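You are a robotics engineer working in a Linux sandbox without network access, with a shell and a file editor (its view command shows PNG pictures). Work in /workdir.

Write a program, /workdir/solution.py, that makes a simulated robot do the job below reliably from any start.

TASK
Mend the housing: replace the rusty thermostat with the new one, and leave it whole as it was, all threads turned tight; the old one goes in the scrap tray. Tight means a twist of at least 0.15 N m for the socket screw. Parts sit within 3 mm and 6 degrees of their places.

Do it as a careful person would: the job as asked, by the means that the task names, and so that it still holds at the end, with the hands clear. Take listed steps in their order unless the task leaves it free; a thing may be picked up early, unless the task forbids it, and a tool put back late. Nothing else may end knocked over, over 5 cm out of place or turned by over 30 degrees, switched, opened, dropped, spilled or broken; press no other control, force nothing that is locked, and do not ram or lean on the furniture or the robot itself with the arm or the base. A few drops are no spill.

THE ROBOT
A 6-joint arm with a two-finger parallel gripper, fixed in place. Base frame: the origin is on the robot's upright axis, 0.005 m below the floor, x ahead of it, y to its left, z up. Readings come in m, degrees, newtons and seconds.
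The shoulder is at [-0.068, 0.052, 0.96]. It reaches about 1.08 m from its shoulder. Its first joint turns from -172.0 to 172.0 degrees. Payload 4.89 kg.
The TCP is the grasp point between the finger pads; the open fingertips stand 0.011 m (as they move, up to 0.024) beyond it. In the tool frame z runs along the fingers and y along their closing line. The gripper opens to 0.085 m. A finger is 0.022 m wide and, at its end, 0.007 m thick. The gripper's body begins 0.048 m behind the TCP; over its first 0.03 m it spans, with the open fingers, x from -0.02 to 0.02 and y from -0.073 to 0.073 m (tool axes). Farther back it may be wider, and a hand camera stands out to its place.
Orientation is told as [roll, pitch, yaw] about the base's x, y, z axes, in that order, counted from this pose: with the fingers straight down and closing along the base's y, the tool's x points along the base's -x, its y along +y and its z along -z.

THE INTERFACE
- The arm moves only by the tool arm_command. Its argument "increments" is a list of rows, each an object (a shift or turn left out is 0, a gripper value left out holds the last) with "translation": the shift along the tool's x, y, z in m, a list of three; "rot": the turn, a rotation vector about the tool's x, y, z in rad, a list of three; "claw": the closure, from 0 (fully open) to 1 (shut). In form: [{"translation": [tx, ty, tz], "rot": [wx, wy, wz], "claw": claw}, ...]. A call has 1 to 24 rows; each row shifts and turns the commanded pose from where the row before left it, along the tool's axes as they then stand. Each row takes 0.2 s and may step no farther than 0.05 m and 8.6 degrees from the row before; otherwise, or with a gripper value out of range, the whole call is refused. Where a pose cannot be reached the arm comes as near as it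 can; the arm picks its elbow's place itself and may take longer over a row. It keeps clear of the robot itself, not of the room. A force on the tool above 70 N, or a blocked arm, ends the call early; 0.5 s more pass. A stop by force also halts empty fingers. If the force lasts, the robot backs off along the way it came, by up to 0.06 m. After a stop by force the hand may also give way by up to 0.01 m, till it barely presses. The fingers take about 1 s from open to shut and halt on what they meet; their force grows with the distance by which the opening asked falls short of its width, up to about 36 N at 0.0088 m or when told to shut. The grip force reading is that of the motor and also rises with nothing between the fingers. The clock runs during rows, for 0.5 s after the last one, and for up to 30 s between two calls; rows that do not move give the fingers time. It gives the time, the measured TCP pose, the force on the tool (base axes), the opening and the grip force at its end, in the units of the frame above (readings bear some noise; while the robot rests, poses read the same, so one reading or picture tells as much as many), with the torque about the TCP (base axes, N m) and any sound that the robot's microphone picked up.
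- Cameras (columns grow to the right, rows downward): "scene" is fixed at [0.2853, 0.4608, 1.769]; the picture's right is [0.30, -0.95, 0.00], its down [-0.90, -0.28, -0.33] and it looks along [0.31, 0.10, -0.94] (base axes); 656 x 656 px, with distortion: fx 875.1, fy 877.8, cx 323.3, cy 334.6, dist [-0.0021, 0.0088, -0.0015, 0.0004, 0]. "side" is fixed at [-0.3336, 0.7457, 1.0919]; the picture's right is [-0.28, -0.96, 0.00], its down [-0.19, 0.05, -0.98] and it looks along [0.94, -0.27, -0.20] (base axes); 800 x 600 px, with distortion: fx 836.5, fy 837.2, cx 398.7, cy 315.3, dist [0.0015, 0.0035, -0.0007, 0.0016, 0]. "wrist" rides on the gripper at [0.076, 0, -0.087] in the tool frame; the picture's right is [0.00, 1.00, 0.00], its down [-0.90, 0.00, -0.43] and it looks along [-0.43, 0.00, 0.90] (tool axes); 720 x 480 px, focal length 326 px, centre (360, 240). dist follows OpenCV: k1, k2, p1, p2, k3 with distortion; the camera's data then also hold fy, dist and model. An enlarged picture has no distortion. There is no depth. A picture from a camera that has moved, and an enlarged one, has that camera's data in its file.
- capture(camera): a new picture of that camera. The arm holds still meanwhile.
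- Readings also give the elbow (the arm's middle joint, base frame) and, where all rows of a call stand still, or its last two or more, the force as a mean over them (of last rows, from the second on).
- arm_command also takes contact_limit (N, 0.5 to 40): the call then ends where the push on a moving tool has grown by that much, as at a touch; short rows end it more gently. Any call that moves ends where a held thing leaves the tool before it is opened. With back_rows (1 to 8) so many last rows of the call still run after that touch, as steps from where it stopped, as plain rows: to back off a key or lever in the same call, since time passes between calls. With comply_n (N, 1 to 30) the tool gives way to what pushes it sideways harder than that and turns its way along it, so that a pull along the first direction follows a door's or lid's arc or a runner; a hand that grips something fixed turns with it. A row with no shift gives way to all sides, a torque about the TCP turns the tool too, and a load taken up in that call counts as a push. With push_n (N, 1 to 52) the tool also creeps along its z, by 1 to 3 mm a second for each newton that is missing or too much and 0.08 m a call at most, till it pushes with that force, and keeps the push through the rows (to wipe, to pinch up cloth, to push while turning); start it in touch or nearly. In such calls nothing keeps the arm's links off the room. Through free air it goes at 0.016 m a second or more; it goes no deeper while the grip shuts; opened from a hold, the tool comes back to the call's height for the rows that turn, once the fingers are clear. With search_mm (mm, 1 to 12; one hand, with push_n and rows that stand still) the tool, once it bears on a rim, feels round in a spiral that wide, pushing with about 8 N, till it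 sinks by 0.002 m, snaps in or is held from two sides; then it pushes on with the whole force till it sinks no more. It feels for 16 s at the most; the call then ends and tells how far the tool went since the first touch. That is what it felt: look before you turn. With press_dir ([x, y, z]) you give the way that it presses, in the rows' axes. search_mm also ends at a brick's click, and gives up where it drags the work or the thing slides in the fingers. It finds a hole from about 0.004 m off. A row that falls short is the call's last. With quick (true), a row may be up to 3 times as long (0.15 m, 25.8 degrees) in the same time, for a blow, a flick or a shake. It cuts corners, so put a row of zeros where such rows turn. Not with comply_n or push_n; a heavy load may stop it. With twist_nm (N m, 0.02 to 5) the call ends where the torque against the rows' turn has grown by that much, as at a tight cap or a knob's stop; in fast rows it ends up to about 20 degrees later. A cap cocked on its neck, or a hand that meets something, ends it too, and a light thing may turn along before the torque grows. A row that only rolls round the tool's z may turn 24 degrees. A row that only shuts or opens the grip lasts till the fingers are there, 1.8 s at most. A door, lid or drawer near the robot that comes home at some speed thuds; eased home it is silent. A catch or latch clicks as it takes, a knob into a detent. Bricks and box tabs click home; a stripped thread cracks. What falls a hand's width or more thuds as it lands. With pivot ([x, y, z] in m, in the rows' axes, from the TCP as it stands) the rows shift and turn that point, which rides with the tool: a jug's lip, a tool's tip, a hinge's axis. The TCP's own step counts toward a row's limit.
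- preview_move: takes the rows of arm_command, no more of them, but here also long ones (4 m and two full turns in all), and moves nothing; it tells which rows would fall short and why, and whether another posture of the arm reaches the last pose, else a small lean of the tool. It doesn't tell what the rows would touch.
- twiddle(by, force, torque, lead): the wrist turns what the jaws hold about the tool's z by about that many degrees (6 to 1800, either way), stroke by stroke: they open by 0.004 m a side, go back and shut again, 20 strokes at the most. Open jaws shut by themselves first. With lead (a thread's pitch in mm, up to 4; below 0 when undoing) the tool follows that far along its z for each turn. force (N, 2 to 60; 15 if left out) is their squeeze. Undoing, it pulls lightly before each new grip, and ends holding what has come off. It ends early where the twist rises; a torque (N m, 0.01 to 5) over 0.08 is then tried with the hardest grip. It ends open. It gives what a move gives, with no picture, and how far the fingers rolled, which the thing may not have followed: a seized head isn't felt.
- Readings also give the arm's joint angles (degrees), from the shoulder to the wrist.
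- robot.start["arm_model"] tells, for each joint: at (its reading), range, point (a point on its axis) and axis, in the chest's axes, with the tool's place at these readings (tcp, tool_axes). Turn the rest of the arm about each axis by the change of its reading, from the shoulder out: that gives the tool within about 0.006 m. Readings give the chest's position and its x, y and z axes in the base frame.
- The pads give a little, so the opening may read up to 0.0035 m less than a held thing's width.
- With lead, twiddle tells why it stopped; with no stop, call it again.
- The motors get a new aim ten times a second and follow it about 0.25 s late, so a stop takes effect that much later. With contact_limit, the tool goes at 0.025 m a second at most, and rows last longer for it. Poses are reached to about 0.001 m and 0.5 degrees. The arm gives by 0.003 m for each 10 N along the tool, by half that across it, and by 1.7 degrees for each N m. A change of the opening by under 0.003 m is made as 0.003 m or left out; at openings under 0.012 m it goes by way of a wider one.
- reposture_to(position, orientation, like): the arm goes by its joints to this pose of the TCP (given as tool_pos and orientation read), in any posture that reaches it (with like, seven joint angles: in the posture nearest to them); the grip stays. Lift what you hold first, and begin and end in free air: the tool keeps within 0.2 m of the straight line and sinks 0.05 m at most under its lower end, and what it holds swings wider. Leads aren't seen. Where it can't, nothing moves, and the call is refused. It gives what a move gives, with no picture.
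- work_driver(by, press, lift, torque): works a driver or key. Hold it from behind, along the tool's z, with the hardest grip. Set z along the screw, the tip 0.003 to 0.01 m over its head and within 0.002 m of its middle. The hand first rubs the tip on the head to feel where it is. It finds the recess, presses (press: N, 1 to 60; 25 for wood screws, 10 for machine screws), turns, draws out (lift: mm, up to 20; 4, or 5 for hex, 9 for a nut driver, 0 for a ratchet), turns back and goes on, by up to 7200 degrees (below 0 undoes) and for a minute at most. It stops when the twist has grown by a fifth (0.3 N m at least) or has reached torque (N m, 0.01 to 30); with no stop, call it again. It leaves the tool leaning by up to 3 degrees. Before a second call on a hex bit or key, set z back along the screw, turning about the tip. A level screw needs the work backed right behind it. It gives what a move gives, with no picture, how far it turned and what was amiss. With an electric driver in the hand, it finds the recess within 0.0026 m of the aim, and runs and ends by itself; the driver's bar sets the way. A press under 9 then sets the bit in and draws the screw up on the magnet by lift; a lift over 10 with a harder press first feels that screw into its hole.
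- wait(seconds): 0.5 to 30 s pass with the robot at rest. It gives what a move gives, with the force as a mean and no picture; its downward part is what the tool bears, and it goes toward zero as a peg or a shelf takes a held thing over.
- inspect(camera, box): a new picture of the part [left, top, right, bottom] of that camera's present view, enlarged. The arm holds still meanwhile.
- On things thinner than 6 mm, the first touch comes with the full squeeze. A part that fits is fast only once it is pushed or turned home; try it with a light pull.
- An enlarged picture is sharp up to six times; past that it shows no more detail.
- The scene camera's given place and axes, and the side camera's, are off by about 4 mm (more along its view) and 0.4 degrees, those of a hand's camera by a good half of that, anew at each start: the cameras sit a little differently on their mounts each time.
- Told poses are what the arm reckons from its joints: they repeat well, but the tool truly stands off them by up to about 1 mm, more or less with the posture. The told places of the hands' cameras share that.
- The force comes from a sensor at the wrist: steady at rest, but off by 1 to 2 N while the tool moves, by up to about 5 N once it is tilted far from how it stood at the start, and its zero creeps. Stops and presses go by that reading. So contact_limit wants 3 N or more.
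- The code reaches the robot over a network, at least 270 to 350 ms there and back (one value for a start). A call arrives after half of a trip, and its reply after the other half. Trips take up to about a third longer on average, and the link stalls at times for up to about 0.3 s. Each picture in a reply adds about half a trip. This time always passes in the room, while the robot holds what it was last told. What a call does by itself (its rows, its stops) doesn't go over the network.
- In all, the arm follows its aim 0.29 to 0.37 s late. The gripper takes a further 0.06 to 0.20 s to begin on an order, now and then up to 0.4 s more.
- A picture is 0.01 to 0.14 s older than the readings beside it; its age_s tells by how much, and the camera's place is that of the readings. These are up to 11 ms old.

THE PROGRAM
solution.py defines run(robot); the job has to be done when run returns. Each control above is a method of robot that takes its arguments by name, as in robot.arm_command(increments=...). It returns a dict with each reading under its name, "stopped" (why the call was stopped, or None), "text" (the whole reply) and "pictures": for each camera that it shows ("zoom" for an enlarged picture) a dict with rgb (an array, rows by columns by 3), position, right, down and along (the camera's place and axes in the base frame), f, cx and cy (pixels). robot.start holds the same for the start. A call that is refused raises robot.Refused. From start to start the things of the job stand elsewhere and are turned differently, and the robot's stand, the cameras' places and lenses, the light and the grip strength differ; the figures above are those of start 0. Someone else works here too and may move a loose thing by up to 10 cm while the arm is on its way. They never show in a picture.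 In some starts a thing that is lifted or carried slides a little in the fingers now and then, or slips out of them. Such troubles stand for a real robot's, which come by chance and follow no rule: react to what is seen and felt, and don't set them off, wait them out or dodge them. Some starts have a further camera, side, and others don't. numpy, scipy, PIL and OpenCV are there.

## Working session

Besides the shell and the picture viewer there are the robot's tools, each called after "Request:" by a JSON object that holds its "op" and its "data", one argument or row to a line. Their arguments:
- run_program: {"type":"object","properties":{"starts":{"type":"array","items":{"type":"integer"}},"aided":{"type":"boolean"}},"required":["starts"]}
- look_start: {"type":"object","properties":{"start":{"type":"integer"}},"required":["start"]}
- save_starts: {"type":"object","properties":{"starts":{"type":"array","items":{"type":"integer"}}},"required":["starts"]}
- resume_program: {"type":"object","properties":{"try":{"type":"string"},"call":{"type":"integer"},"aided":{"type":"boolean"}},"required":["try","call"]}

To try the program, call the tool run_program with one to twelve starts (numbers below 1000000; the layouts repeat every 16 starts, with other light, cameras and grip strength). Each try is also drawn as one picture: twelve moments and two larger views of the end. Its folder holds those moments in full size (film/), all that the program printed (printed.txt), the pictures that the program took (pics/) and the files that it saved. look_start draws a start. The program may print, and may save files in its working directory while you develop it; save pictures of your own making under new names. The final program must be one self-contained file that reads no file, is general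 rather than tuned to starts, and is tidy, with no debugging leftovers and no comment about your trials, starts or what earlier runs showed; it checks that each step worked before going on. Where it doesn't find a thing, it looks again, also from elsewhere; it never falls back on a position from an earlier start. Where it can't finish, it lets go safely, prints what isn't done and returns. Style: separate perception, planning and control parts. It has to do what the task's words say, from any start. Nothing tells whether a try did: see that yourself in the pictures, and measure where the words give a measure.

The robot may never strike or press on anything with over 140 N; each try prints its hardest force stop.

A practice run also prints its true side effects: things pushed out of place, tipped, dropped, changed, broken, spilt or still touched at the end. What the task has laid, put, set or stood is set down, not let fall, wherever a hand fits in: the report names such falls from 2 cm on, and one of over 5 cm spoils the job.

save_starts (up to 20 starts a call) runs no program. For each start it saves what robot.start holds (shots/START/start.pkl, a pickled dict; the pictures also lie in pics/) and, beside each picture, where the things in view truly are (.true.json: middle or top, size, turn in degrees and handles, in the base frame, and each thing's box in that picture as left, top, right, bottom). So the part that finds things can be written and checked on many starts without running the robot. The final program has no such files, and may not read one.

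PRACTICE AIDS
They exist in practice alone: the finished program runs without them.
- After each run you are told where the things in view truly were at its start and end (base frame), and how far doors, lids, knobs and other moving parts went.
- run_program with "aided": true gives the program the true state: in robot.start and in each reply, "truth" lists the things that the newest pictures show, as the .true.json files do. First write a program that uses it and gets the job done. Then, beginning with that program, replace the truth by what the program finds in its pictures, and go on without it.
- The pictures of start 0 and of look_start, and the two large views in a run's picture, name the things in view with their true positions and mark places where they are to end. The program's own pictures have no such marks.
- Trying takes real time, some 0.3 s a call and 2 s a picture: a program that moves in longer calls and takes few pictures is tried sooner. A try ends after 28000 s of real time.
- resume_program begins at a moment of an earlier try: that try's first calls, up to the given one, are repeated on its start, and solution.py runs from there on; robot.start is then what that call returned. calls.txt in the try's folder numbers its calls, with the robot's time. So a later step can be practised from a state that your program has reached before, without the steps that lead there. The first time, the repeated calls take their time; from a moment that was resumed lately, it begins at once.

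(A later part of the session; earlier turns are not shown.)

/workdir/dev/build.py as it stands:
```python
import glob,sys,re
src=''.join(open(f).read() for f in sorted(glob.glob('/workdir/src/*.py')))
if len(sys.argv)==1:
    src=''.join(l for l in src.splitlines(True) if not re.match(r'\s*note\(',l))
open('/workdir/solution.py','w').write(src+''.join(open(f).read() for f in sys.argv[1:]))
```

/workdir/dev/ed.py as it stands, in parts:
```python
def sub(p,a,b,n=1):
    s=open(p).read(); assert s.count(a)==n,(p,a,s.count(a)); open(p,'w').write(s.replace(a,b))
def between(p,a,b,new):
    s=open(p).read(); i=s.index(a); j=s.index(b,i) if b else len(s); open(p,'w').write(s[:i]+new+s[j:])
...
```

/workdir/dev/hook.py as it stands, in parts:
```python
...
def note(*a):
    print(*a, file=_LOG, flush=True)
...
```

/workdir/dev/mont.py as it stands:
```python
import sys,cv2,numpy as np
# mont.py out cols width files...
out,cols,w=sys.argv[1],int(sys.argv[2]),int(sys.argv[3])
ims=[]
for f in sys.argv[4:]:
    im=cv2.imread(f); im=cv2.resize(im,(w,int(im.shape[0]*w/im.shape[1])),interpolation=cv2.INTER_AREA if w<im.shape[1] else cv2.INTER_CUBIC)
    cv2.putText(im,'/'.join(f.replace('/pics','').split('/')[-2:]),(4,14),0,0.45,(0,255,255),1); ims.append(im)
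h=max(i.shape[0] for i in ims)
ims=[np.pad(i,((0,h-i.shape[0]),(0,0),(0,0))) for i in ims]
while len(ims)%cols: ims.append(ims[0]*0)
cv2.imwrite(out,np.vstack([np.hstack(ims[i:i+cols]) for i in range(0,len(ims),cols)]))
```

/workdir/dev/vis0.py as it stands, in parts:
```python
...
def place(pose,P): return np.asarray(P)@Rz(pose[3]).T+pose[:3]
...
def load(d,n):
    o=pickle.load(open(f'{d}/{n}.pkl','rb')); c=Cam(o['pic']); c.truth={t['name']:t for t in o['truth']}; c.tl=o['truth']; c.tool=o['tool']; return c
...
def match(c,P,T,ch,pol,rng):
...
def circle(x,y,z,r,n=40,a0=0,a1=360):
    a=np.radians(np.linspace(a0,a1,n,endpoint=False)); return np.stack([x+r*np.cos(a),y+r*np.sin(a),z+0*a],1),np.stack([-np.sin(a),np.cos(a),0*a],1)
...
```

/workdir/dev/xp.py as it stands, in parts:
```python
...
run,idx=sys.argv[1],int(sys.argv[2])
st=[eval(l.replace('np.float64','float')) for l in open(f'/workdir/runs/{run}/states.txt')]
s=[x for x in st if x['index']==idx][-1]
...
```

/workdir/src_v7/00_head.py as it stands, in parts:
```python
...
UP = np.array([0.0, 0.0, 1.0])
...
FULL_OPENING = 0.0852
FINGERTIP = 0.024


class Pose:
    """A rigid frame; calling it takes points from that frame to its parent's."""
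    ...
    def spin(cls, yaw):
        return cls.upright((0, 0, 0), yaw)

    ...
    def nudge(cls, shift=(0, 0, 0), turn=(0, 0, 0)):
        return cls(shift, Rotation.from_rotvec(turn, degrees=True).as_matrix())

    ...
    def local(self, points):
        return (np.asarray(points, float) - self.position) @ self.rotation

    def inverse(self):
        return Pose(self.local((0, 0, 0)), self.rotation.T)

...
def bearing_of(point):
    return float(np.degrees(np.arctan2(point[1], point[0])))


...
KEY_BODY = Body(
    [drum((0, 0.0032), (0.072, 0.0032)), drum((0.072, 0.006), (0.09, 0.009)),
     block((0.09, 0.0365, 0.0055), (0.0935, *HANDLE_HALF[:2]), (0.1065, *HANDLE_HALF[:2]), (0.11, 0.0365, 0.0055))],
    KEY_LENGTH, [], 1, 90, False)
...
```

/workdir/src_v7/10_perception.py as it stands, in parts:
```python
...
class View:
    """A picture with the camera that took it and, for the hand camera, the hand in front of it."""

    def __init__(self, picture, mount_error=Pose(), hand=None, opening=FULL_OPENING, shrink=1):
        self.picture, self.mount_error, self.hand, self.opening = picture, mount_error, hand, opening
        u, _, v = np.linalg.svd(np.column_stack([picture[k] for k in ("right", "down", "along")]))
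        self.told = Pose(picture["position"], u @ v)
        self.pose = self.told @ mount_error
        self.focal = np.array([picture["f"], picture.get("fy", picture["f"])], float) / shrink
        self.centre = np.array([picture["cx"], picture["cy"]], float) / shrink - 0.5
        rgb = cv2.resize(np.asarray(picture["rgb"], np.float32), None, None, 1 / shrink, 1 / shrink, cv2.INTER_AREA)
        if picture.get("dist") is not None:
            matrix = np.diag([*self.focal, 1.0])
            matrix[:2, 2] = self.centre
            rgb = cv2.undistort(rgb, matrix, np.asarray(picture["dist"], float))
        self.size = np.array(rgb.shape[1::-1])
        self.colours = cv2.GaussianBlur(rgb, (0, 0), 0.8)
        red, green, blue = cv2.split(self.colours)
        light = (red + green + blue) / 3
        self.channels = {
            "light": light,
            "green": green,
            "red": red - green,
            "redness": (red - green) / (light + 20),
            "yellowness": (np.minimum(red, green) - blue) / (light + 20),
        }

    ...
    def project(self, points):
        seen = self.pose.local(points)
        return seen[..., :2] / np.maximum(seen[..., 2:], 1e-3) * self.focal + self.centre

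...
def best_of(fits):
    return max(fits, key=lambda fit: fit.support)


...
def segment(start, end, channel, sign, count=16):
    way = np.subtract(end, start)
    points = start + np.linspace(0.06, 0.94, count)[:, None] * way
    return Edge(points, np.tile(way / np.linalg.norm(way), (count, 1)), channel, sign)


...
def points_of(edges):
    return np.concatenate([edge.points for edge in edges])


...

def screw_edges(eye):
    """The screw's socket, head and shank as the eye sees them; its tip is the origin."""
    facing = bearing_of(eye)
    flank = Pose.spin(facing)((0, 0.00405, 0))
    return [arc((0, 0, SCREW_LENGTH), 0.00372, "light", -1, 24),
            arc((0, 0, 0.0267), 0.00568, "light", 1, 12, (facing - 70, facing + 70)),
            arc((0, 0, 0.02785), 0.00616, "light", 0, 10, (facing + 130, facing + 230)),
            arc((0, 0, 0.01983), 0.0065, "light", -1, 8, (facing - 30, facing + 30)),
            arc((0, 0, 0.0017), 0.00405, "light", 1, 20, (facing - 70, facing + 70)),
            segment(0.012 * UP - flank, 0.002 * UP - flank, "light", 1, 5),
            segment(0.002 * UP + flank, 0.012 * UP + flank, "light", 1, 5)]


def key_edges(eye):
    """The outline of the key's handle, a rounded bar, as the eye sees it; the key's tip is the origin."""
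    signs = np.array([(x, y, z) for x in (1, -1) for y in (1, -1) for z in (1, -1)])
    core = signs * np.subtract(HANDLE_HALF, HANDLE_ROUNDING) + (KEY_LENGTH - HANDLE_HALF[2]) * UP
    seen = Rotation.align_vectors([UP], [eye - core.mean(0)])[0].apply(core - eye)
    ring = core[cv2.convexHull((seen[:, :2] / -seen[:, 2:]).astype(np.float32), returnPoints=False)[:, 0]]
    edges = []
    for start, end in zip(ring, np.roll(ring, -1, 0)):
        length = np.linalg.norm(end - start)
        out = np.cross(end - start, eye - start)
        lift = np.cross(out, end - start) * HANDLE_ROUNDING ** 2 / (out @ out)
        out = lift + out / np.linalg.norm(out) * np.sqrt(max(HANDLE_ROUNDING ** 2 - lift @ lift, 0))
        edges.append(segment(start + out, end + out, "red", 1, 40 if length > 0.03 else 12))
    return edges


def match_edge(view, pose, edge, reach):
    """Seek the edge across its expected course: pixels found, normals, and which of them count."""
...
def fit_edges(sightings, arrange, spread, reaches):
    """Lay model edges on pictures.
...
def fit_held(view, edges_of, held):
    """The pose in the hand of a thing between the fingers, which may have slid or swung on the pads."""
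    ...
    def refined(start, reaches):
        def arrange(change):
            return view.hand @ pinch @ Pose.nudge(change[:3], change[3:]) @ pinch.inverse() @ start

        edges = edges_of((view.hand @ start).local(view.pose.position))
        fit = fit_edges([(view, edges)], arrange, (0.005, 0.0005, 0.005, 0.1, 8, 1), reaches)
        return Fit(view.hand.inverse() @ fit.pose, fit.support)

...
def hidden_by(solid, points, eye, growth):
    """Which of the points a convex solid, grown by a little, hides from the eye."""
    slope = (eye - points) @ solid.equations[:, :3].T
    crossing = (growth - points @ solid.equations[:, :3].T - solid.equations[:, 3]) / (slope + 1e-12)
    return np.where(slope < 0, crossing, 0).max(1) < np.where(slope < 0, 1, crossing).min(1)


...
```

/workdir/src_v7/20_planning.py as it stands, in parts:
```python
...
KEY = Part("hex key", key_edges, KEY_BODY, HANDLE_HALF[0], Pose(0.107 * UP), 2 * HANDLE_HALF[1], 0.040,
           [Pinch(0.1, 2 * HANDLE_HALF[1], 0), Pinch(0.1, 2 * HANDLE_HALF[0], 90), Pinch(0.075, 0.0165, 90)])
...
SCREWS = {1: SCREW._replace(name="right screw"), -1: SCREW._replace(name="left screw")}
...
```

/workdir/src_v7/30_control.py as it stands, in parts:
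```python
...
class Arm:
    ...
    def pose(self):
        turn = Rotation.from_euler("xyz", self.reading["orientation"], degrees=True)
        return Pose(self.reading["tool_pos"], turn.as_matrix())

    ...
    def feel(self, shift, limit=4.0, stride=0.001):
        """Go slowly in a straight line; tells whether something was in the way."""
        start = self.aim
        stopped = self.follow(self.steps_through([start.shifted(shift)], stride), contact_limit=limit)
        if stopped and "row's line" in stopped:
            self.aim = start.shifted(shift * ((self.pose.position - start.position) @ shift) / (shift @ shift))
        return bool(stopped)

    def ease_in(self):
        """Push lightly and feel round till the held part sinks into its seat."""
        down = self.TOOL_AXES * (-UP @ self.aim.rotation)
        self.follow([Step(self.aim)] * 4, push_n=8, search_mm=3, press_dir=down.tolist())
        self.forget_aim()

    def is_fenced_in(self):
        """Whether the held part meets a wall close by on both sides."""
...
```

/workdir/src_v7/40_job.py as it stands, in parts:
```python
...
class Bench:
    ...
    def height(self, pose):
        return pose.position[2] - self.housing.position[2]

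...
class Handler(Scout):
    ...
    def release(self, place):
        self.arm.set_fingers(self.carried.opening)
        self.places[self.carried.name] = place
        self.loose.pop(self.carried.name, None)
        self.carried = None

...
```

View /workdir/pics/ev.png

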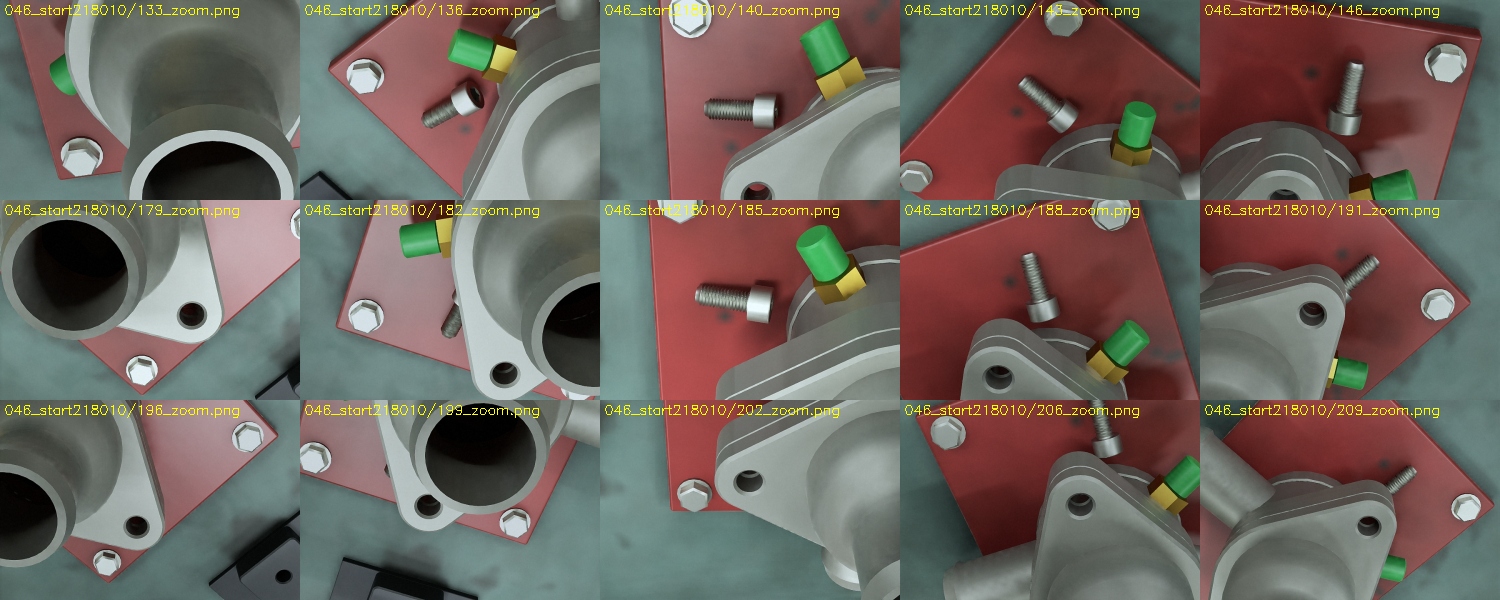

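```bash
cd /workdir && python3 - <<'EOF'
def seq(d):
    L=[l.split() for l in open(d+'/calls.txt') if l.strip()]
    return L
for d,rs in (('runs/046_start50804',((60,86),(108,136),(312,336),(360,384),(404,428))),('runs/047_start50804',((60,83),(103,128),(311,335),(359,382),(402,424)))):
    L=seq(d); print(d)
    for a,b in rs: print(' ',a+1,' '.join(f"{L[i][3][0]}{float(L[i][1])-float(L[i-1][1]):.1f}" for i in range(a,b)))
EOF
cat dev/x_screws.py; cat dev/x_limit.py
cat > solution.py <<'EOF'
import pickle
def run(robot):
    s=robot.start
    print({k:s.get(k) for k in ('tool_pos','orientation','force','ft_torque','gripper_width','stopped')})
    o=robot.capture(camera='wrist')
    print([t for t in o['truth'] if 'key' in t['name']])
    pickle.dump((s,o),open('o.pkl','wb'))
EOF
```

```text
runs/046_start50804
  61 a1.3 a2.1 a2.3 a7.8 a7.9 a7.5 a7.2 a7.6 a7.7 a7.4 a7.4 a7.8 a7.4 a7.8 a7.8 a7.8 a4.0 a1.3 a2.6 a1.6 a2.6 a2.6 a1.9 a1.8 a2.0 p0.4
  109 p0.7 a3.4 a1.6 a1.6 a4.4 a1.2 a2.0 a2.4 a8.1 a7.4 a7.4 a7.6 a7.5 a7.5 a7.5 a8.0 a7.6 a7.9 a7.4 a7.5 a7.4 a4.0 a1.2 a2.6 a1.6 a2.8 a2.6 a1.8
  313 a2.1 a2.0 a7.1 a7.4 a7.2 a7.2 a7.4 a7.6 a7.5 a7.4 a7.6 a7.6 a7.5 a7.6 a7.8 a7.6 a7.8 a2.1 a2.1 a4.2 a1.3 p0.4 p0.3 a2.0
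  361 a1.8 a2.0 a2.0 a7.2 a7.5 a7.0 a7.4 a7.6 a7.8 a7.9 a7.6 a7.6 a7.7 a7.4 a7.6 a7.7 a7.6 a7.3 a2.0 a2.1 a4.2 a1.2 p0.4 p0.3
  405 a1.3 i0.3 a2.9 a1.3 i0.3 w21.9 a1.8 a1.2 a1.8 p0.3 p0.4 a4.0 i0.3 a3.0 a1.2 i0.3 a2.0 i0.3 w23.9 a1.6 a1.2 a1.9 p0.3 a4.7
runs/047_start50804
  61 a1.2 a2.0 a2.4 a8.2 a7.9 a7.4 a7.4 a7.4 a7.7 a7.4 a7.2 a7.4 a7.4 a7.4 a7.4 a7.4 a7.8 a1.3 a2.2 a1.9 a1.8 a2.0 p0.4
  104 p0.7 a3.5 a1.6 a1.6 a4.5 a1.2 a2.1 a2.4 a7.4 a7.9 a7.4 a7.4 a7.6 a8.1 a7.4 a7.4 a7.4 a8.1 a7.4 a7.5 a7.4 a7.4 a1.2 a2.4 a1.8
  312 a2.0 a2.1 a7.6 a7.6 a7.2 a7.7 a7.4 a7.6 a7.8 a7.6 a7.8 a7.6 a7.6 a7.5 a7.4 a7.6 a7.7 a2.1 a2.0 a4.5 a1.3 p0.4 p0.3 a1.8
  360 a2.1 a1.7 a7.5 a7.4 a7.0 a7.4 a7.6 a7.8 a7.7 a7.4 a7.4 a7.8 a7.5 a8.2 a7.4 a7.7 a7.4 a2.1 a2.0 a4.4 a1.2 p0.4 p0.3
  403 a1.2 i0.4 a2.6 a1.2 i0.3 w20.2 a1.5 a1.2 a1.9 p0.3 p0.4 a4.3 i0.3 a2.7 a1.2 i0.3 w19.8 a1.8 a1.2 a1.9 p0.4 a4.6
def _exp(job):
    arm = job.arm
    job.survey(); job.persist(job.turn_key); job.persist(lambda: job.remove_screw(1))
    rng = np.random.default_rng(int(abs(job.housing.position[0]) * 1e7))
    part = SCREWS[1]
    for i in range(4):
        note('=====', 20 + i, 'trial')
        state = {'go': True}
        def step():
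            if state['go']:
                state['go'] = False
                job.take(part); job.lift(0.018)
                T = job.terrain(part)
                while True:
                    x, y = rng.uniform(0.05, 0.13) * rng.choice([1, 1, -1]), rng.uniform(-0.075, 0.04)
                    if T.headroom(job.housing([(x, y, 0.009)]), 0.009) > 0: break
                job.hover(job.at(x, y, 0.09, rng.uniform(0, 180)))
                pts = np.concatenate([hand_points(0.03), job.held(corners_of(part.body.solids))])
                goal = arm.aim @ Pose((0, 0, -0.03)) @ Pose.nudge(turn=(0, rng.choice([-22, 22]), 0)) @ Pose((0, 0, 0.03))
                arm.move(goal); arm.move(goal.shifted((0.008 - T.headroom(goal(pts), 0.004)) * UP), stride=0.01)
                arm.set_fingers(0.028); arm.move(arm.aim.shifted(0.04 * UP))
                note('FUMBLE', np.array([x, y]) * 1000)
                raise Dropped('fumbled')
            return job.remove_screw(1)
        job.persist(step)
        print('ok', end=' ')
Job.plan = lambda self: [('exp', lambda: _exp(self))]
_fol0 = Arm.follow
def _follow0(self, steps, **kw):
    if self.robot.n > globals().get('MAXCALLS', 1300): raise RuntimeError('too many calls')
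    return _fol0(self, steps, **kw)
Arm.follow = _follow0
```

Request:
{"op": "resume_program", "data": {
  "try": "046_start106809",
  "call": 551,
  "aided": true
}}

```text
start 106809: the program ran to its end; ended at 1225 s after 1 calls; force stops 0; side effects: th key is still touched; picture: runs/048_start106809/film.png
truly, at the start (base frame, m): new thermostat middle [0.474, 0.558, 0.762], turned -17.0 degrees; water outlet middle [0.469, 0.698, 0.827], turned -43.0 degrees; socket screw middle [0.434, 0.731, 0.798], turned -43.0 degrees; socket screw middle [0.504, 0.666, 0.798], turned -43.0 degrees; rusty thermostat middle [0.469, 0.698, 0.786], turned -43.0 degrees; scrap top [0.353, 0.83, 0.737], turned -31.0 degrees
truly, at the end (base frame, m): new thermostat middle [0.469, 0.698, 0.786], turned -43.0 degrees; water outlet middle [0.469, 0.698, 0.827], turned -43.0 degrees; socket screw middle [0.434, 0.731, 0.798], turned -160.0 degrees; socket screw middle [0.504, 0.666, 0.798], turned -100.0 degrees; rusty thermostat middle [0.348, 0.825, 0.766], turned -23.0 degrees; scrap top [0.353, 0.83, 0.737], turned -31.0 degrees; hex key middle [0.504, 0.666, 0.872], turned -11.0 degrees; leaflet middle [0.676, 0.809, 0.866], turned -38.0 degrees; scrap tray middle [0.353, 0.83, 0.751], turned -31.0 degrees
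{'tool_pos': [0.5043, 0.6656, 0.9233], 'orientation': [0.1, 0.0, -12.2], 'force': [-0.1, 0.6, -1.4], 'ft_torque': [-0.08, -0.02, -0.03], 'gripper_width': 0.018, 'stopped': None}
[{'name': 'hex key', 'centre': [0.504, 0.666, 0.872], 'size': [0.08, 0.018, 0.11], 'yaw': -11.0, 'tilt': 0, 'foot_top_z': [0.817, 0.927]}]
```

Request:
{"op": "resume_program", "data": {
  "try": "046_start106809",
  "call": 553,
  "aided": true
}}

```text
start 106809: the program ran to its end; ended at 1230 s after 1 calls; force stops 0; side effects: th key is still touched; picture: runs/049_start106809/film.png
truly, at the start (base frame, m): new thermostat middle [0.474, 0.558, 0.762], turned -17.0 degrees; water outlet middle [0.469, 0.698, 0.827], turned -43.0 degrees; socket screw middle [0.434, 0.731, 0.798], turned -43.0 degrees; socket screw middle [0.504, 0.666, 0.798], turned -43.0 degrees; rusty thermostat middle [0.469, 0.698, 0.786], turned -43.0 degrees; scrap top [0.353, 0.83, 0.737], turned -31.0 degrees
truly, at the end (base frame, m): new thermostat middle [0.469, 0.698, 0.786], turned -43.0 degrees; water outlet middle [0.469, 0.698, 0.827], turned -43.0 degrees; socket screw middle [0.434, 0.731, 0.798], turned -160.0 degrees; socket screw middle [0.504, 0.666, 0.798], turned -100.0 degrees; rusty thermostat middle [0.348, 0.825, 0.766], turned -23.0 degrees; scrap top [0.353, 0.83, 0.737], turned -31.0 degrees; hex key middle [0.64, 0.561, 0.856], turned -42.0 degrees; leaflet middle [0.676, 0.809, 0.866], turned -38.0 degrees; scrap tray middle [0.353, 0.83, 0.751], turned -31.0 degrees
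{'tool_pos': [0.6404, 0.5605, 0.9069], 'orientation': [0.1, 0.5, -42.8], 'force': [0.0, 0.7, -0.9], 'ft_torque': [-0.1, 0.01, -0.05], 'gripper_width': 0.018, 'stopped': None}
[{'name': 'hex key', 'centre': [0.64, 0.561, 0.856], 'size': [0.08, 0.018, 0.11], 'yaw': -42.0, 'tilt': 0, 'foot_top_z': [0.801, 0.911]}]
```

Request:
{"op": "resume_program", "data": {
  "try": "046_start106809",
  "call": 555,
  "aided": true
}}

```text
start 106809: the program ran to its end; ended at 1232 s after 1 calls; force stops 0; side effects: th key is still touched; picture: runs/050_start106809/film.png
truly, at the start (base frame, m): new thermostat middle [0.474, 0.558, 0.762], turned -17.0 degrees; water outlet middle [0.469, 0.698, 0.827], turned -43.0 degrees; socket screw middle [0.434, 0.731, 0.798], turned -43.0 degrees; socket screw middle [0.504, 0.666, 0.798], turned -43.0 degrees; rusty thermostat middle [0.469, 0.698, 0.786], turned -43.0 degrees; scrap top [0.353, 0.83, 0.737], turned -31.0 degrees
truly, at the end (base frame, m): new thermostat middle [0.469, 0.698, 0.786], turned -43.0 degrees; water outlet middle [0.469, 0.698, 0.827], turned -43.0 degrees; socket screw middle [0.434, 0.731, 0.798], turned -160.0 degrees; socket screw middle [0.504, 0.666, 0.798], turned -100.0 degrees; rusty thermostat middle [0.348, 0.825, 0.766], turned -23.0 degrees; scrap top [0.353, 0.83, 0.737], turned -31.0 degrees; hex key middle [0.64, 0.561, 0.856], turned -42.0 degrees; leaflet middle [0.676, 0.809, 0.866], turned -38.0 degrees; scrap tray middle [0.353, 0.83, 0.751], turned -31.0 degrees
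{'tool_pos': [0.64, 0.5604, 0.9068], 'orientation': [0.1, 0.4, -42.8], 'force': [0.0, 0.7, -1.1], 'ft_torque': [-0.09, 0.01, -0.04], 'gripper_width': 0.018, 'stopped': None}
[{'name': 'hex key', 'centre': [0.64, 0.561, 0.856], 'size': [0.08, 0.018, 0.11], 'yaw': -42.0, 'tilt': 0, 'foot_top_z': [0.801, 0.911]}]
```

```bash
cd /workdir && for n in 604 612 613 615; do python3 -c "
import json;d=json.load(open('runs/046_start106809/pics/${n}_zoom.json'));print({k:d[k] for k in d if k in ('position','along','f','cx','cy','age_s')})"; done; ls runs/046_start106809/pics | tail -14 | tr '\n' ' '
```

```text
{'position': [0.4531, 0.61, 1.0115], 'along': [0.2882, 0.3054, -0.9076], 'f': 542.3, 'cx': 359.2, 'cy': 129.6, 'age_s': 0.021}
{'position': [0.5838, 0.6117, 0.9941], 'along': [0.311, -0.2891, -0.9054], 'f': 540.5, 'cx': 359.2, 'cy': 130.8, 'age_s': 0.034}
{'position': [0.5837, 0.6117, 0.9941], 'along': [0.3109, -0.2891, -0.9054], 'f': 851.8, 'cx': 357.4, 'cy': 112.2, 'age_s': 0.037}
{'position': [0.542, 0.6521, 0.9603], 'along': [0.553, -0.5222, -0.6493], 'f': 824.9, 'cx': 358.7, 'cy': 108.6, 'age_s': 0.048}
590_zoom.json 590_zoom.png 593_zoom.json 593_zoom.png 601_zoom.json 601_zoom.png 604_zoom.json 604_zoom.png 612_zoom.json 612_zoom.png 613_zoom.json 613_zoom.png 615_zoom.json 615_zoom.png 
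```

```bash
cd /workdir && python3 dev/build.py && cat > dev/t_swing.py <<'EOF'
import sys,json,time; sys.path.insert(0,'/workdir')
from solution import *
np.set_printoptions(precision=1,suppress=True)
st=[eval(l.replace('np.float64','float')) for l in open('runs/047_start106809/states.txt')][-1]
mount=Pose(*st['arm']['mount'][1:]); err=Pose(*st['arm']['mount_error'][1:])
ims=[]
held=KEY.grip.inverse()
for n in (604,612,613,615):
    p=f'runs/046_start106809/pics/{n}_zoom'
    d=json.load(open(p+'.json')); d['rgb']=cv2.imread(p+'.png')[...,::-1]
    v=View(d,err); v.hand=v.told@mount.inverse(); v.opening=0.018
    t=time.time(); fit=fit_held(v,key_edges,held); held=fit.pose
    print(n,'now',held(0.107*UP)*1000,held.turn,round(fit.support,2),round(time.time()-t,1))
    pinch=Pose((0,0,-0.016))
    fs=[fit_held(v,key_edges,pinch@Pose.nudge((0,0,-0.008),(0,s,0))@pinch.inverse()@KEY.grip.inverse()) for s in (-30,30,55)]
    for f in fs: print('    ',f.pose(0.107*UP)*1000,f.pose.turn,round(f.support,2))
    im=cv2.imread(p+'.png')
    for f,c in ((fit,(0,255,255)),(best_of(fs),(255,0,0))):
        P=v.hand@f.pose; eye=P.local(v.pose.position)
        for q in v.project(P(np.concatenate([points_of(key_edges(eye)),np.linspace((0,0,0),(0,0,0.07),20)]))): cv2.circle(im,tuple(int(round(x)) for x in q),1,c,-1)
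    ims.append(im[:,180:540])
cv2.imwrite('pics/ev.png',np.hstack(ims))
EOF
python3 dev/t_swing.py
```

```text
604 now [-0.3 -0.1  0.1] [ 0.  -0.5  0.3] 0.81 0.6
     [-0.3 -0.1  0.1] [ 0.1 -0.5  0.3] 0.81
     [-0.3 -0.1  0.1] [-0.  -0.5  0.3] 0.82
     [10.   0.5 -8.8] [-0.5 23.   1.4] 0.59
612 now [ 19.7   0.6 -31.6] [ 0.1 23.6  0.6] 0.87 0.6
     [ 18.7   0.5 -31.3] [ 0.5 22.7  0.4] 0.78
     [ 19.6   0.6 -31.6] [-0.1 23.6  0.6] 0.87
     [ 18.8   0.6 -31.3] [-0.2 22.9  0.6] 0.76
613 now [ 19.1   0.6 -30.7] [ 0.1 24.   0.6] 0.81 0.5
     [-16.5   0.3 -22.3] [  0.1 -78.8  -0.4] 0.48
     [ 19.1   0.6 -30.7] [-0.1 24.   0.6] 0.81
     [ 19.2   0.6 -30.8] [-0.3 23.9  0.7] 0.79
615 now [ 19.3   0.5 -30.9] [ 0.2 23.8  0.6] 0.83 0.6
     [ -9.7   0.1 -19.8] [ 0.1 23.6  0.5] 0.49
     [ 19.3   0.6 -30.9] [-0.1 23.8  0.6] 0.8
     [ 19.2   0.6 -30.8] [-0.2 23.8  0.6] 0.79
```

View /workdir/pics/ev.png

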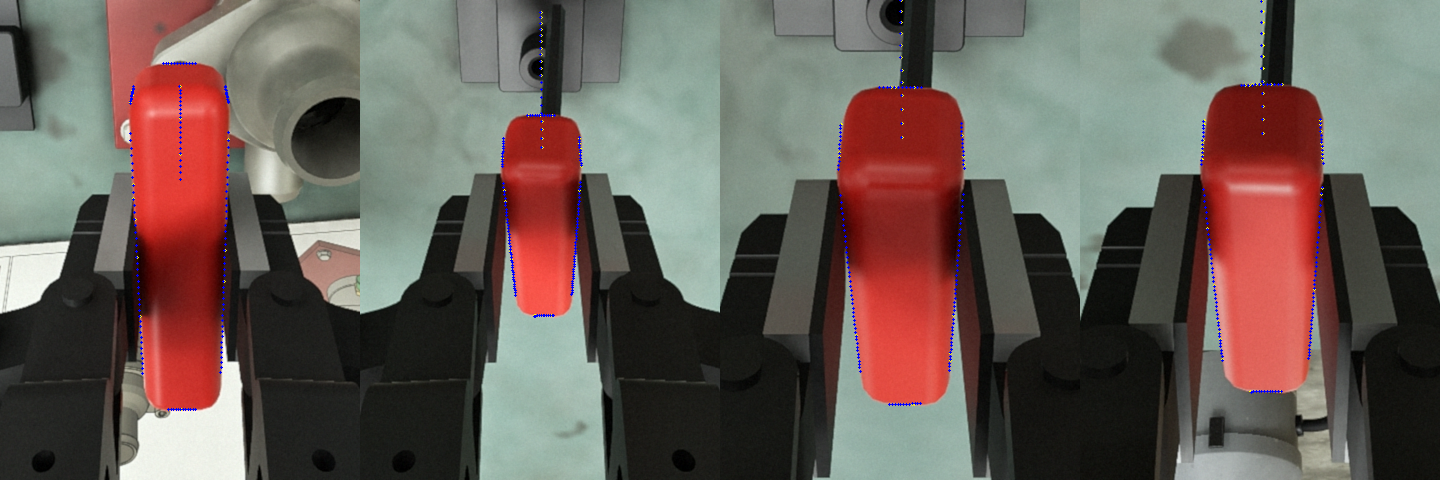

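```bash
cd /workdir && python3 - <<'EOF'
def seq(d):
    return [l.split() for l in open(d+'/calls.txt') if l.strip()]
for d,rs in (('runs/046_start50804',((134,312),(336,363),(428,439))),):
    L=seq(d); print(d)
    for a,b in rs: print(' ',' '.join((f"[{i+1}]" if i%20==0 else '')+f"{L[i][3][0]}{float(L[i][1])-float(L[i-1][1]):.1f}" for i in range(a,b) if L[i][3][0]!='p' or i%20==0))
EOF
P=runs/046_start50804/pics; python3 dev/mont.py pics/ev.png 6 250 $(ls $P/*zoom.png | tail -18)
```

```text
runs/046_start50804
  a2.6 a1.8 a1.8 a2.1 a5.1 [141]i0.3 a2.2 i0.3 a3.7 a3.4 a1.8 a2.4 a3.4 c0.5 a2.0 c0.3 a2.8 c0.3 a2.0 [161]a1.1 i0.4 a4.0 a2.2 a2.6 a4.6 i0.4 a2.3 i0.3 a3.1 a3.4 a2.1 a2.2 a2.3 c0.3 [181]a2.1 c0.2 a2.8 c0.3 a3.4 a1.9 i0.3 a3.4 a2.2 a3.7 a4.5 i0.3 a2.1 i0.3 a2.3 i0.3 [201]a6.2 a3.5 a2.0 a2.3 a2.8 c0.3 a2.1 c0.3 a2.8 c0.3 a2.0 c0.4 a2.1 [221]c0.3 a2.8 c0.3 a2.0 c0.3 a2.0 c0.3 a2.9 c0.3 a1.8 i0.4 a1.4 [241]a2.1 i0.3 a3.4 a2.3 a1.8 a4.0 i0.3 a2.1 i0.4 a7.0 a1.2 a3.3 a2.0 a1.6 a2.0 i0.4 a1.7 [261]p0.4 a3.4 c0.3 a2.1 c0.3 a2.8 c0.3 a1.7 a1.8 i0.3 a4.0 a2.3 a1.8 a4.6 i0.3 a2.6 [281]i0.3 a5.4 a3.9 a2.0 a1.7 a2.0 i0.3 a1.9 c0.3 a2.0 c0.3 a2.8 c0.3 a3.4 a2.3 i0.3 [301]a2.6 a2.0 a2.3 a5.2 i0.4 a2.3 i0.3 a3.8 a3.1 a6.2 a2.0
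  a3.4 c0.4 [341]a2.0 c0.3 a2.8 c0.3 a3.5 a2.2 i0.3 a2.6 a2.0 a2.2 a5.8 i0.3 a2.3 i0.3 a3.8 a2.8 a5.6 [361]a1.8 a2.0 a2.0
  i0.3 a2.2 i0.3 a5.2 a3.4 a2.0 a1.6 a3.4
```

View /workdir/pics/ev.png

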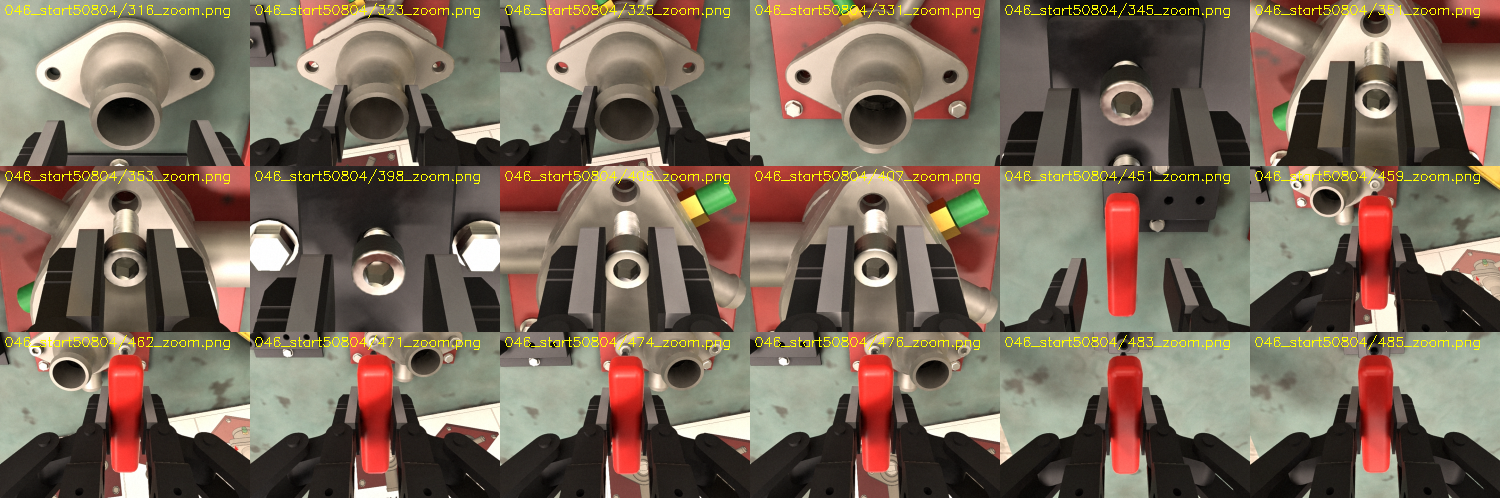

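```bash
cd /workdir && python3 - <<'EOF'
import glob,re,numpy as np,collections
mx=collections.defaultdict(list)
low=collections.defaultdict(list)
for f in glob.glob('runs/0[34]*/log.txt')+glob.glob('runs/02[6-9]*/log.txt'):
    sec=None
    for l in open(f):
        if l.startswith('====='): sec=int(l.split()[1])
        m=re.match(r'(\d+) t=\S+ (\w+) (\[.*?\]) p=.*F=\[(.*?)\]',l)
        if m and sec is not None and sec<14:
            F=np.linalg.norm([float(x) for x in m[4].split()])
            mx[(sec,m[2],m[3].count(','))].append((round(F),f[5:-8],m[1]))
        m=re.match(r'LOWER (.*) True (\S+)',l)
        if m and sec in (8,9): low[sec].append(float(m[2]))
for k in sorted(mx):
    v=sorted(mx[k])[::-1]
    if v[0][0]>14: print(k,len(v),v[:2],'median',np.median([x[0] for x in v]))
for k in low: print(k,np.percentile(low[k],[5,25,50,75,90,97]))
EOF
grep -h -A1 ' wor ' runs/047_start50804/log.txt | cut -c1-400
```

```text
8 [-0.11  0.2   0.4   0.8   1.61  2.2 ]
9 [-0.63   0.15   0.3    0.6    0.9    0.968]
408 t=1018.4 wor [360, 10, 5, 0.5] p=[-47.7    0.27 181.31] y=27.8 tl=0.1 F=[ 0.71 -0.13  0.5 ] T=[0.05 0.13 0.01] w=18.0 g=42.5 the twist has grown
   TEXT turned: 16.0
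--
419 t=1052.3 wor [360, 10, 5, 0.5] p=[ 47.92   0.01 181.21] y=36.4 tl=0.2 F=[0.35 0.36 1.2 ] T=[0.01 0.04 0.01] w=18.0 g=42.5 the twist has grown
   TEXT turned: 15.0
```

```bash
cd /workdir && cat > dev/peek.py <<'EOF'
def run(robot):
    s=robot.start
    print({k:s.get(k) for k in ('tool_pos','force','gripper_width','stopped')}, s['text'][:150])
EOF
cp dev/peek.py solution.py
```

```text
(no output)
```

Request:
{"op": "resume_program", "data": {
  "try": "046_start50804",
  "call": 310
}}

```text
start 50804: the program ran to its end; ended at 656 s after 0 calls; force stops 0; side effects: th screw0 is still touched; picture: runs/051_start50804/film.png
truly, at the start (base frame, m): new thermostat middle [0.495, 0.503, 0.776], turned 59.0 degrees; water outlet middle [0.533, 0.608, 0.841], turned -46.0 degrees; socket screw middle [0.5, 0.643, 0.812], turned -46.0 degrees; socket screw middle [0.566, 0.574, 0.812], turned -46.0 degrees; rusty thermostat middle [0.533, 0.608, 0.8], turned -46.0 degrees; scrap top [0.339, 0.745, 0.751], turned -79.0 degrees
truly, at the end (base frame, m): new thermostat middle [0.533, 0.608, 0.8], turned 134.0 degrees; water outlet middle [0.532, 0.608, 0.841], turned -46.0 degrees; socket screw middle [0.5, 0.643, 0.82], turned -74.0 degrees; socket screw middle [0.667, 0.491, 0.765], turned 121.0 degrees; rusty thermostat middle [0.335, 0.737, 0.78], turned -25.0 degrees; scrap top [0.339, 0.745, 0.751], turned -79.0 degrees; scrap tray middle [0.339, 0.745, 0.765], turned -79.0 degrees; leaflet middle [0.634, 0.88, 0.88], turned -33.0 degrees; hex key middle [0.697, 0.461, 0.82], turned 44.0 degrees
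{'tool_pos': [0.4992, 0.6429, 0.8526], 'force': [0.5, 0.2, 0.6], 'gripper_width': 0.0116, 'stopped': "stopped in row 11: the force on the tool changed by as much as was asked; the commanded pose now lies on the row's line, as far along as the tool got"} time_s: 655.6
tool_pos: [0.4992, 0.6429, 0.8526]
orientation: [-0.1, 0.0, -46.1]
force: [0.5, 0.2, 0.6]
ft_torque: [0.02, -0.04, -0.01]
gripper_width:
```

Request:
{"op": "resume_program", "data": {
  "try": "046_start50804",
  "call": 423
}}

```text
start 50804: the program ran to its end; ended at 1104 s after 0 calls; force stops 1, the hardest at 70 N; side effects: th key is still touched; picture: runs/052_start50804/film.png
truly, at the start (base frame, m): new thermostat middle [0.495, 0.503, 0.776], turned 59.0 degrees; water outlet middle [0.533, 0.608, 0.841], turned -46.0 degrees; socket screw middle [0.5, 0.643, 0.812], turned -46.0 degrees; socket screw middle [0.566, 0.574, 0.812], turned -46.0 degrees; rusty thermostat middle [0.533, 0.608, 0.8], turned -46.0 degrees; scrap top [0.339, 0.745, 0.751], turned -79.0 degrees
truly, at the end (base frame, m): new thermostat middle [0.533, 0.608, 0.8], turned 134.0 degrees; water outlet middle [0.532, 0.609, 0.841], turned -46.0 degrees; socket screw middle [0.5, 0.643, 0.812], turned -103.0 degrees; socket screw middle [0.566, 0.574, 0.812], turned -115.0 degrees; rusty thermostat middle [0.335, 0.737, 0.78], turned -25.0 degrees; scrap top [0.339, 0.745, 0.751], turned -79.0 degrees; hex key middle [0.566, 0.571, 0.877], turned -87.0 degrees; leaflet middle [0.634, 0.88, 0.88], turned -33.0 degrees; scrap tray middle [0.339, 0.745, 0.765], turned -79.0 degrees
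{'tool_pos': [0.5653, 0.5718, 0.9326], 'force': [0.5, -0.3, -0.8], 'gripper_width': 0.018, 'stopped': 'the twist has grown'} time_s: 1104.1
tool_pos: [0.5653, 0.5718, 0.9326]
orientation: [0.1, 2.5, -87.9]
force: [0.5, -0.3, -0.8]
ft_torque: [0.06, -0.02, 0.01]
gripper_width
```

Request:
{"op": "resume_program", "data": {
  "try": "046_start50804",
  "call": 360
}}

```text
start 50804: the program ran to its end; ended at 838 s after 0 calls; force stops 1, the hardest at 70 N; side effects: th screw1 is still touched; picture: runs/053_start50804/film.png
truly, at the start (base frame, m): new thermostat middle [0.495, 0.503, 0.776], turned 59.0 degrees; water outlet middle [0.533, 0.608, 0.841], turned -46.0 degrees; socket screw middle [0.5, 0.643, 0.812], turned -46.0 degrees; socket screw middle [0.566, 0.574, 0.812], turned -46.0 degrees; rusty thermostat middle [0.533, 0.608, 0.8], turned -46.0 degrees; scrap top [0.339, 0.745, 0.751], turned -79.0 degrees
truly, at the end (base frame, m): new thermostat middle [0.533, 0.608, 0.8], turned 134.0 degrees; water outlet middle [0.533, 0.608, 0.841], turned -46.0 degrees; socket screw middle [0.5, 0.643, 0.812], turned -86.0 degrees; socket screw middle [0.566, 0.574, 0.82], turned -84.0 degrees; rusty thermostat middle [0.335, 0.737, 0.78], turned -25.0 degrees; scrap top [0.339, 0.745, 0.751], turned -79.0 degrees; hex key middle [0.697, 0.461, 0.82], turned 44.0 degrees; scrap tray middle [0.339, 0.745, 0.765], turned -79.0 degrees; leaflet middle [0.634, 0.88, 0.88], turned -33.0 degrees
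{'tool_pos': [0.5659, 0.5731, 0.8523], 'force': [0.9, -0.3, 0.9], 'gripper_width': 0.0119, 'stopped': 'stopped in row 4: it sank and bears again, or is held from two sides; the commanded pose is now the measured one'} time_s: 837.8
tool_pos: [0.5659, 0.5731, 0.8523]
orientation: [-0.7, 0.2, 132.8]
force: [0.9, -0.3, 0.9]
mean force: [-0.98, -1.25, 7.63]
ft_torque: [
```

Request:
{"op": "resume_program", "data": {
  "try": "046_start50804",
  "call": 359
}}

```text
start 50804: the program ran to its end; ended at 832 s after 0 calls; force stops 0; side effects: th screw1 is still touched; picture: runs/054_start50804/film.png
truly, at the start (base frame, m): new thermostat middle [0.495, 0.503, 0.776], turned 59.0 degrees; water outlet middle [0.533, 0.608, 0.841], turned -46.0 degrees; socket screw middle [0.5, 0.643, 0.812], turned -46.0 degrees; socket screw middle [0.566, 0.574, 0.812], turned -46.0 degrees; rusty thermostat middle [0.533, 0.608, 0.8], turned -46.0 degrees; scrap top [0.339, 0.745, 0.751], turned -79.0 degrees
truly, at the end (base frame, m): new thermostat middle [0.533, 0.608, 0.8], turned 134.0 degrees; water outlet middle [0.533, 0.608, 0.841], turned -46.0 degrees; socket screw middle [0.5, 0.643, 0.812], turned -86.0 degrees; socket screw middle [0.566, 0.574, 0.82], turned -74.0 degrees; rusty thermostat middle [0.335, 0.737, 0.78], turned -25.0 degrees; scrap top [0.339, 0.745, 0.751], turned -79.0 degrees; hex key middle [0.697, 0.461, 0.82], turned 44.0 degrees; scrap tray middle [0.339, 0.745, 0.765], turned -79.0 degrees; leaflet middle [0.634, 0.88, 0.88], turned -33.0 degrees
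{'tool_pos': [0.566, 0.5733, 0.8532], 'force': [0.0, -0.5, 0.7], 'gripper_width': 0.0116, 'stopped': "stopped in row 9: the force on the tool changed by as much as was asked; the commanded pose now lies on the row's line, as far along as the tool got"} time_s: 831.9
tool_pos: [0.566, 0.5733, 0.8532]
orientation: [0.0, 0.1, 134.1]
force: [0.0, -0.5, 0.7]
ft_torque: [0.08, 0.02, 0.02]
gripper_width: 0.
```

```bash
cd /workdir && python3 - <<'EOF'
import glob,re,collections
ev=collections.defaultdict(list)
for f in sorted(glob.glob('runs/0[34]*/log.txt')+glob.glob('runs/02[6-9]*/log.txt')):
    last=None
    for l in open(f):
        m=re.match(r'LOWER (.*) True (\S+)',l)
        if m: last=(m[1].split()[-1],float(m[2]))
        if l.startswith('EASED'): ev[last[0]].append((last[1],float(l.split()[1])))
for k in ev: print(k,sorted(ev[k]))
EOF
cat dev/t_feas.py
```

```text
thermostat [(1.7, -0.4), (3.8, -2.7), (4.2, 4.3), (4.3, -2.5), (4.6, -0.7), (4.9, -0.1), (5.0, -0.3), (5.4, -0.6), (5.4, 0.2), (5.5, -0.5), (5.5, -0.4), (5.6, -0.4), (5.6, -0.2), (5.7, -0.3), (5.7, -0.2), (5.7, 0.1), (6.1, 0.1), (6.1, 0.4), (6.2, 0.1), (6.3, 0.1), (6.5, -0.1), (6.8, 6.6)]
key [(23.3, -0.9), (27.5, 1.5), (28.1, 28.1)]
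screw [(1.6, 1.3), (1.6, 1.7), (1.6, 1.8), (1.6, 2.1), (1.7, 1.0), (1.7, 1.3), (1.7, 1.5), (2.0, 0.3), (2.2, 0.2), (2.2, 2.0), (2.2, 2.0), (2.3, 0.8), (11.7, 0.3)]
import os; os.environ['OMP_NUM_THREADS']=os.environ['OPENBLAS_NUM_THREADS']='1'
exec(open('/workdir/dev/lib.py').read())
from multiprocessing import Pool
H=Pose()
things=[(H,FIXED_SOLIDS),(Pose((0,0,OUTLET_SEAT)),OUTLET_BODY.solids),(Pose.upright((*KEY_SLEEVE,STAND_TOP),90),KEY_BODY.solids),(Pose((0,.1,0)),LEAFLET_SOLIDS)]
T=Terrain(H,things)
def one(a):
    x,y,b=a; p=lying(SCREW_BODY,(x,y,0),b,81,0); c=p(corners_of(SCREW_BODY.solids))
    lv=PLATE_TOP if abs(x)<.085 and abs(y)<.065 else 0
    p=p.shifted((lv-c[:,2].min())*UP)
    if T.headroom(p(corners_of(SCREW_BODY.solids)),0,True)<-0.001: return -1
    return 2 if pinch_choices(SCREW,p,T) else 1 if nudges(SCREW,p,T) else 0
xs=[0.034,0.046,0.058,0.094]; ys=np.arange(0.03,-0.08,-0.015)
A=[(x,y,b) for y in ys for x in xs for b in (20,110,200,290)]
t=time.time()
with Pool(2) as P: R=np.array(P.map(one,A,1)).reshape(len(ys),len(xs),4)
print(time.time()-t); print('     ',np.round(xs*1000))
for y,r in zip(ys,R): print(f'{y*1000:4.0f}',' '.join(''.join('.' if n<0 else 'X' if n==0 else 'n' if n==1 else 'o' for n in c) for c in r))
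```

```bash
cd /workdir && python3 - <<'EOF'
exec(open('dev/ed.py').read())
# --- lowering
between(J,'    def lower(self, place, snug):','    def release(self, place):','''    def is_held_squarely(self):
        return bool(self.carried.edges) and self.held.tilt < LOOSE_HOLD

    def lower(self, place, snug):
        """Let the held part down by feel; tells whether it came to rest at the height of the place."""
        arm = self.arm
        is_screw = self.carried in SCREWS.values()
        on_rim, home = (0.008, 0.004) if is_screw else (0.0015, 0.0025)

        def left():
            return self.height(arm.pose @ self.held) - self.height(place)

        touched = left() > 0.011 and arm.feel((0.009 - left()) * UP, stride=0.0015)
        lean = (arm.pose @ self.held).rotation[:, 2] * (1, 1, 0)
        if is_screw and left() < 0.011 and np.linalg.norm(lean) > 0.05:
            arm.feel(-0.022 * lean - 0.002 * UP, limit=15, stride=0.0005)
            touched = False
        touched = touched or arm.feel(-(left() + 0.007) * UP)
        note("LOWER", self.carried.name, touched, round(left() * 1000, 1))
        if snug and touched and left() > on_rim:
            arm.ease_in()
            note("EASED", round(left() * 1000, 1))
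        if snug and self.carried.body is KEY_BODY and not self.is_held_squarely():
            return touched and left() < 0.012 and arm.is_fenced_in()
        return touched and -0.008 < left() < (home if snug else 0.012)

''')
EOF
cat dev/ed.py; grep -n 'def release' -B3 -A3 src/40_job.py
```

```text
def sub(p,a,b,n=1):
    s=open(p).read(); assert s.count(a)==n,(p,a,s.count(a)); open(p,'w').write(s.replace(a,b))
def between(p,a,b,new):
    s=open(p).read(); i=s.index(a); j=s.index(b,i) if b else len(s); open(p,'w').write(s[:i]+new+s[j:])
J='src/40_job.py'; P='src/20_planning.py'; C='src/30_control.py'; V='src/10_perception.py'; H='src/00_head.py'
354-            return touched and left() < 0.012 and arm.is_fenced_in()
355-        return touched and -0.008 < left() < (home if snug else 0.012)
356-
357:    def release(self, place):
358-        self.arm.set_fingers(self.carried.opening)
359-        self.places[self.carried.name] = place
360-        self.loose.pop(self.carried.name, None)
```

```bash
cd /workdir && python3 - <<'EOF'
exec(open('dev/ed.py').read())
sub(J,'''    def is_held_squarely(self):
        return bool(self.carried.edges) and self.held.tilt < LOOSE_HOLD

''','')
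sub(J,"self.carried.body is KEY_BODY and not self.is_held_squarely():","self.carried.body is KEY_BODY and (not self.carried.edges or self.held.tilt > LOOSE_SWING):")
sub(H,'''FINGERTIP = 0.024
''','''FINGERTIP = 0.024
# A part that has swung this far on the pads may hang by a corner, free to lean sideways too.
LOOSE_SWING = 15.0
''')
sub(V,'''        fit = fit_edges([(view, edges)], arrange, (0.005, 0.0005, 0.005, 0.1, 8, 1), reaches)
''','''        lean = 2 if start.tilt > LOOSE_SWING else 0.1
        fit = fit_edges([(view, edges)], arrange, (0.005, 0.0005, 0.005, lean, 8, 1), reaches)
''')
sub(V,'''    """The outline of the key's handle, a rounded bar, as the eye sees it; the key's tip is the origin."""''',
'''    """The outlines of the key's handle, a rounded bar, and of its shaft as the eye sees them; its tip is the origin."""''')
sub(V,'''40 if length > 0.03 else 12))
    return edges
''','''40 if length > 0.03 else 12))
    if not hidden_by(KEY_BODY.solids[-1], 0.035 * UP[None], eye, 0.002)[0]:
        edges += flank_edges(eye, 0.0032, 0.002, 0.035, -1, 10)
    return edges
''')
sub(V,'''def screw_edges(eye):''','''def flank_edges(eye, radius, low, high, sign, count):
    """Both sides of an upright rod as the eye sees them."""
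    flank = Pose.spin(bearing_of(eye))((0, radius, 0))
    return [segment(high * UP - flank, low * UP - flank, "light", sign, count),
            segment(low * UP + flank, high * UP + flank, "light", sign, count)]


def screw_edges(eye):''')
sub(V,'''    flank = Pose.spin(facing)((0, 0.00405, 0))
''','')
sub(V,'''            segment(0.012 * UP - flank, 0.002 * UP - flank, "light", 1, 5),
            segment(0.002 * UP + flank, 0.012 * UP + flank, "light", 1, 5)]''','''            *flank_edges(eye, 0.00405, 0.002, 0.012, 1, 5)]''')
EOF
python3 dev/build.py; python3 dev/t_swing.py | grep now; grep -h 'SEEN hex' runs/03[05]*/log.txt | awk '{print $NF}' | sort -n | sed -n '1,3p;$p' | tr '\n' ' '
```

```text
604 now [-0.3 -0.1  0.1] [ 0.  -0.5  0.3] 0.81 0.5
612 now [ 19.7   0.6 -31.7] [-0.3 23.6  0.7] 0.76 0.5
613 now [ 18.1   0.5 -29.1] [ 3.5 24.7  0.1] 0.86 0.5
615 now [ 18.2   0.5 -29.2] [ 3.4 24.6  0. ] 0.88 0.5
0.24 0.33 0.82 1.0 
```

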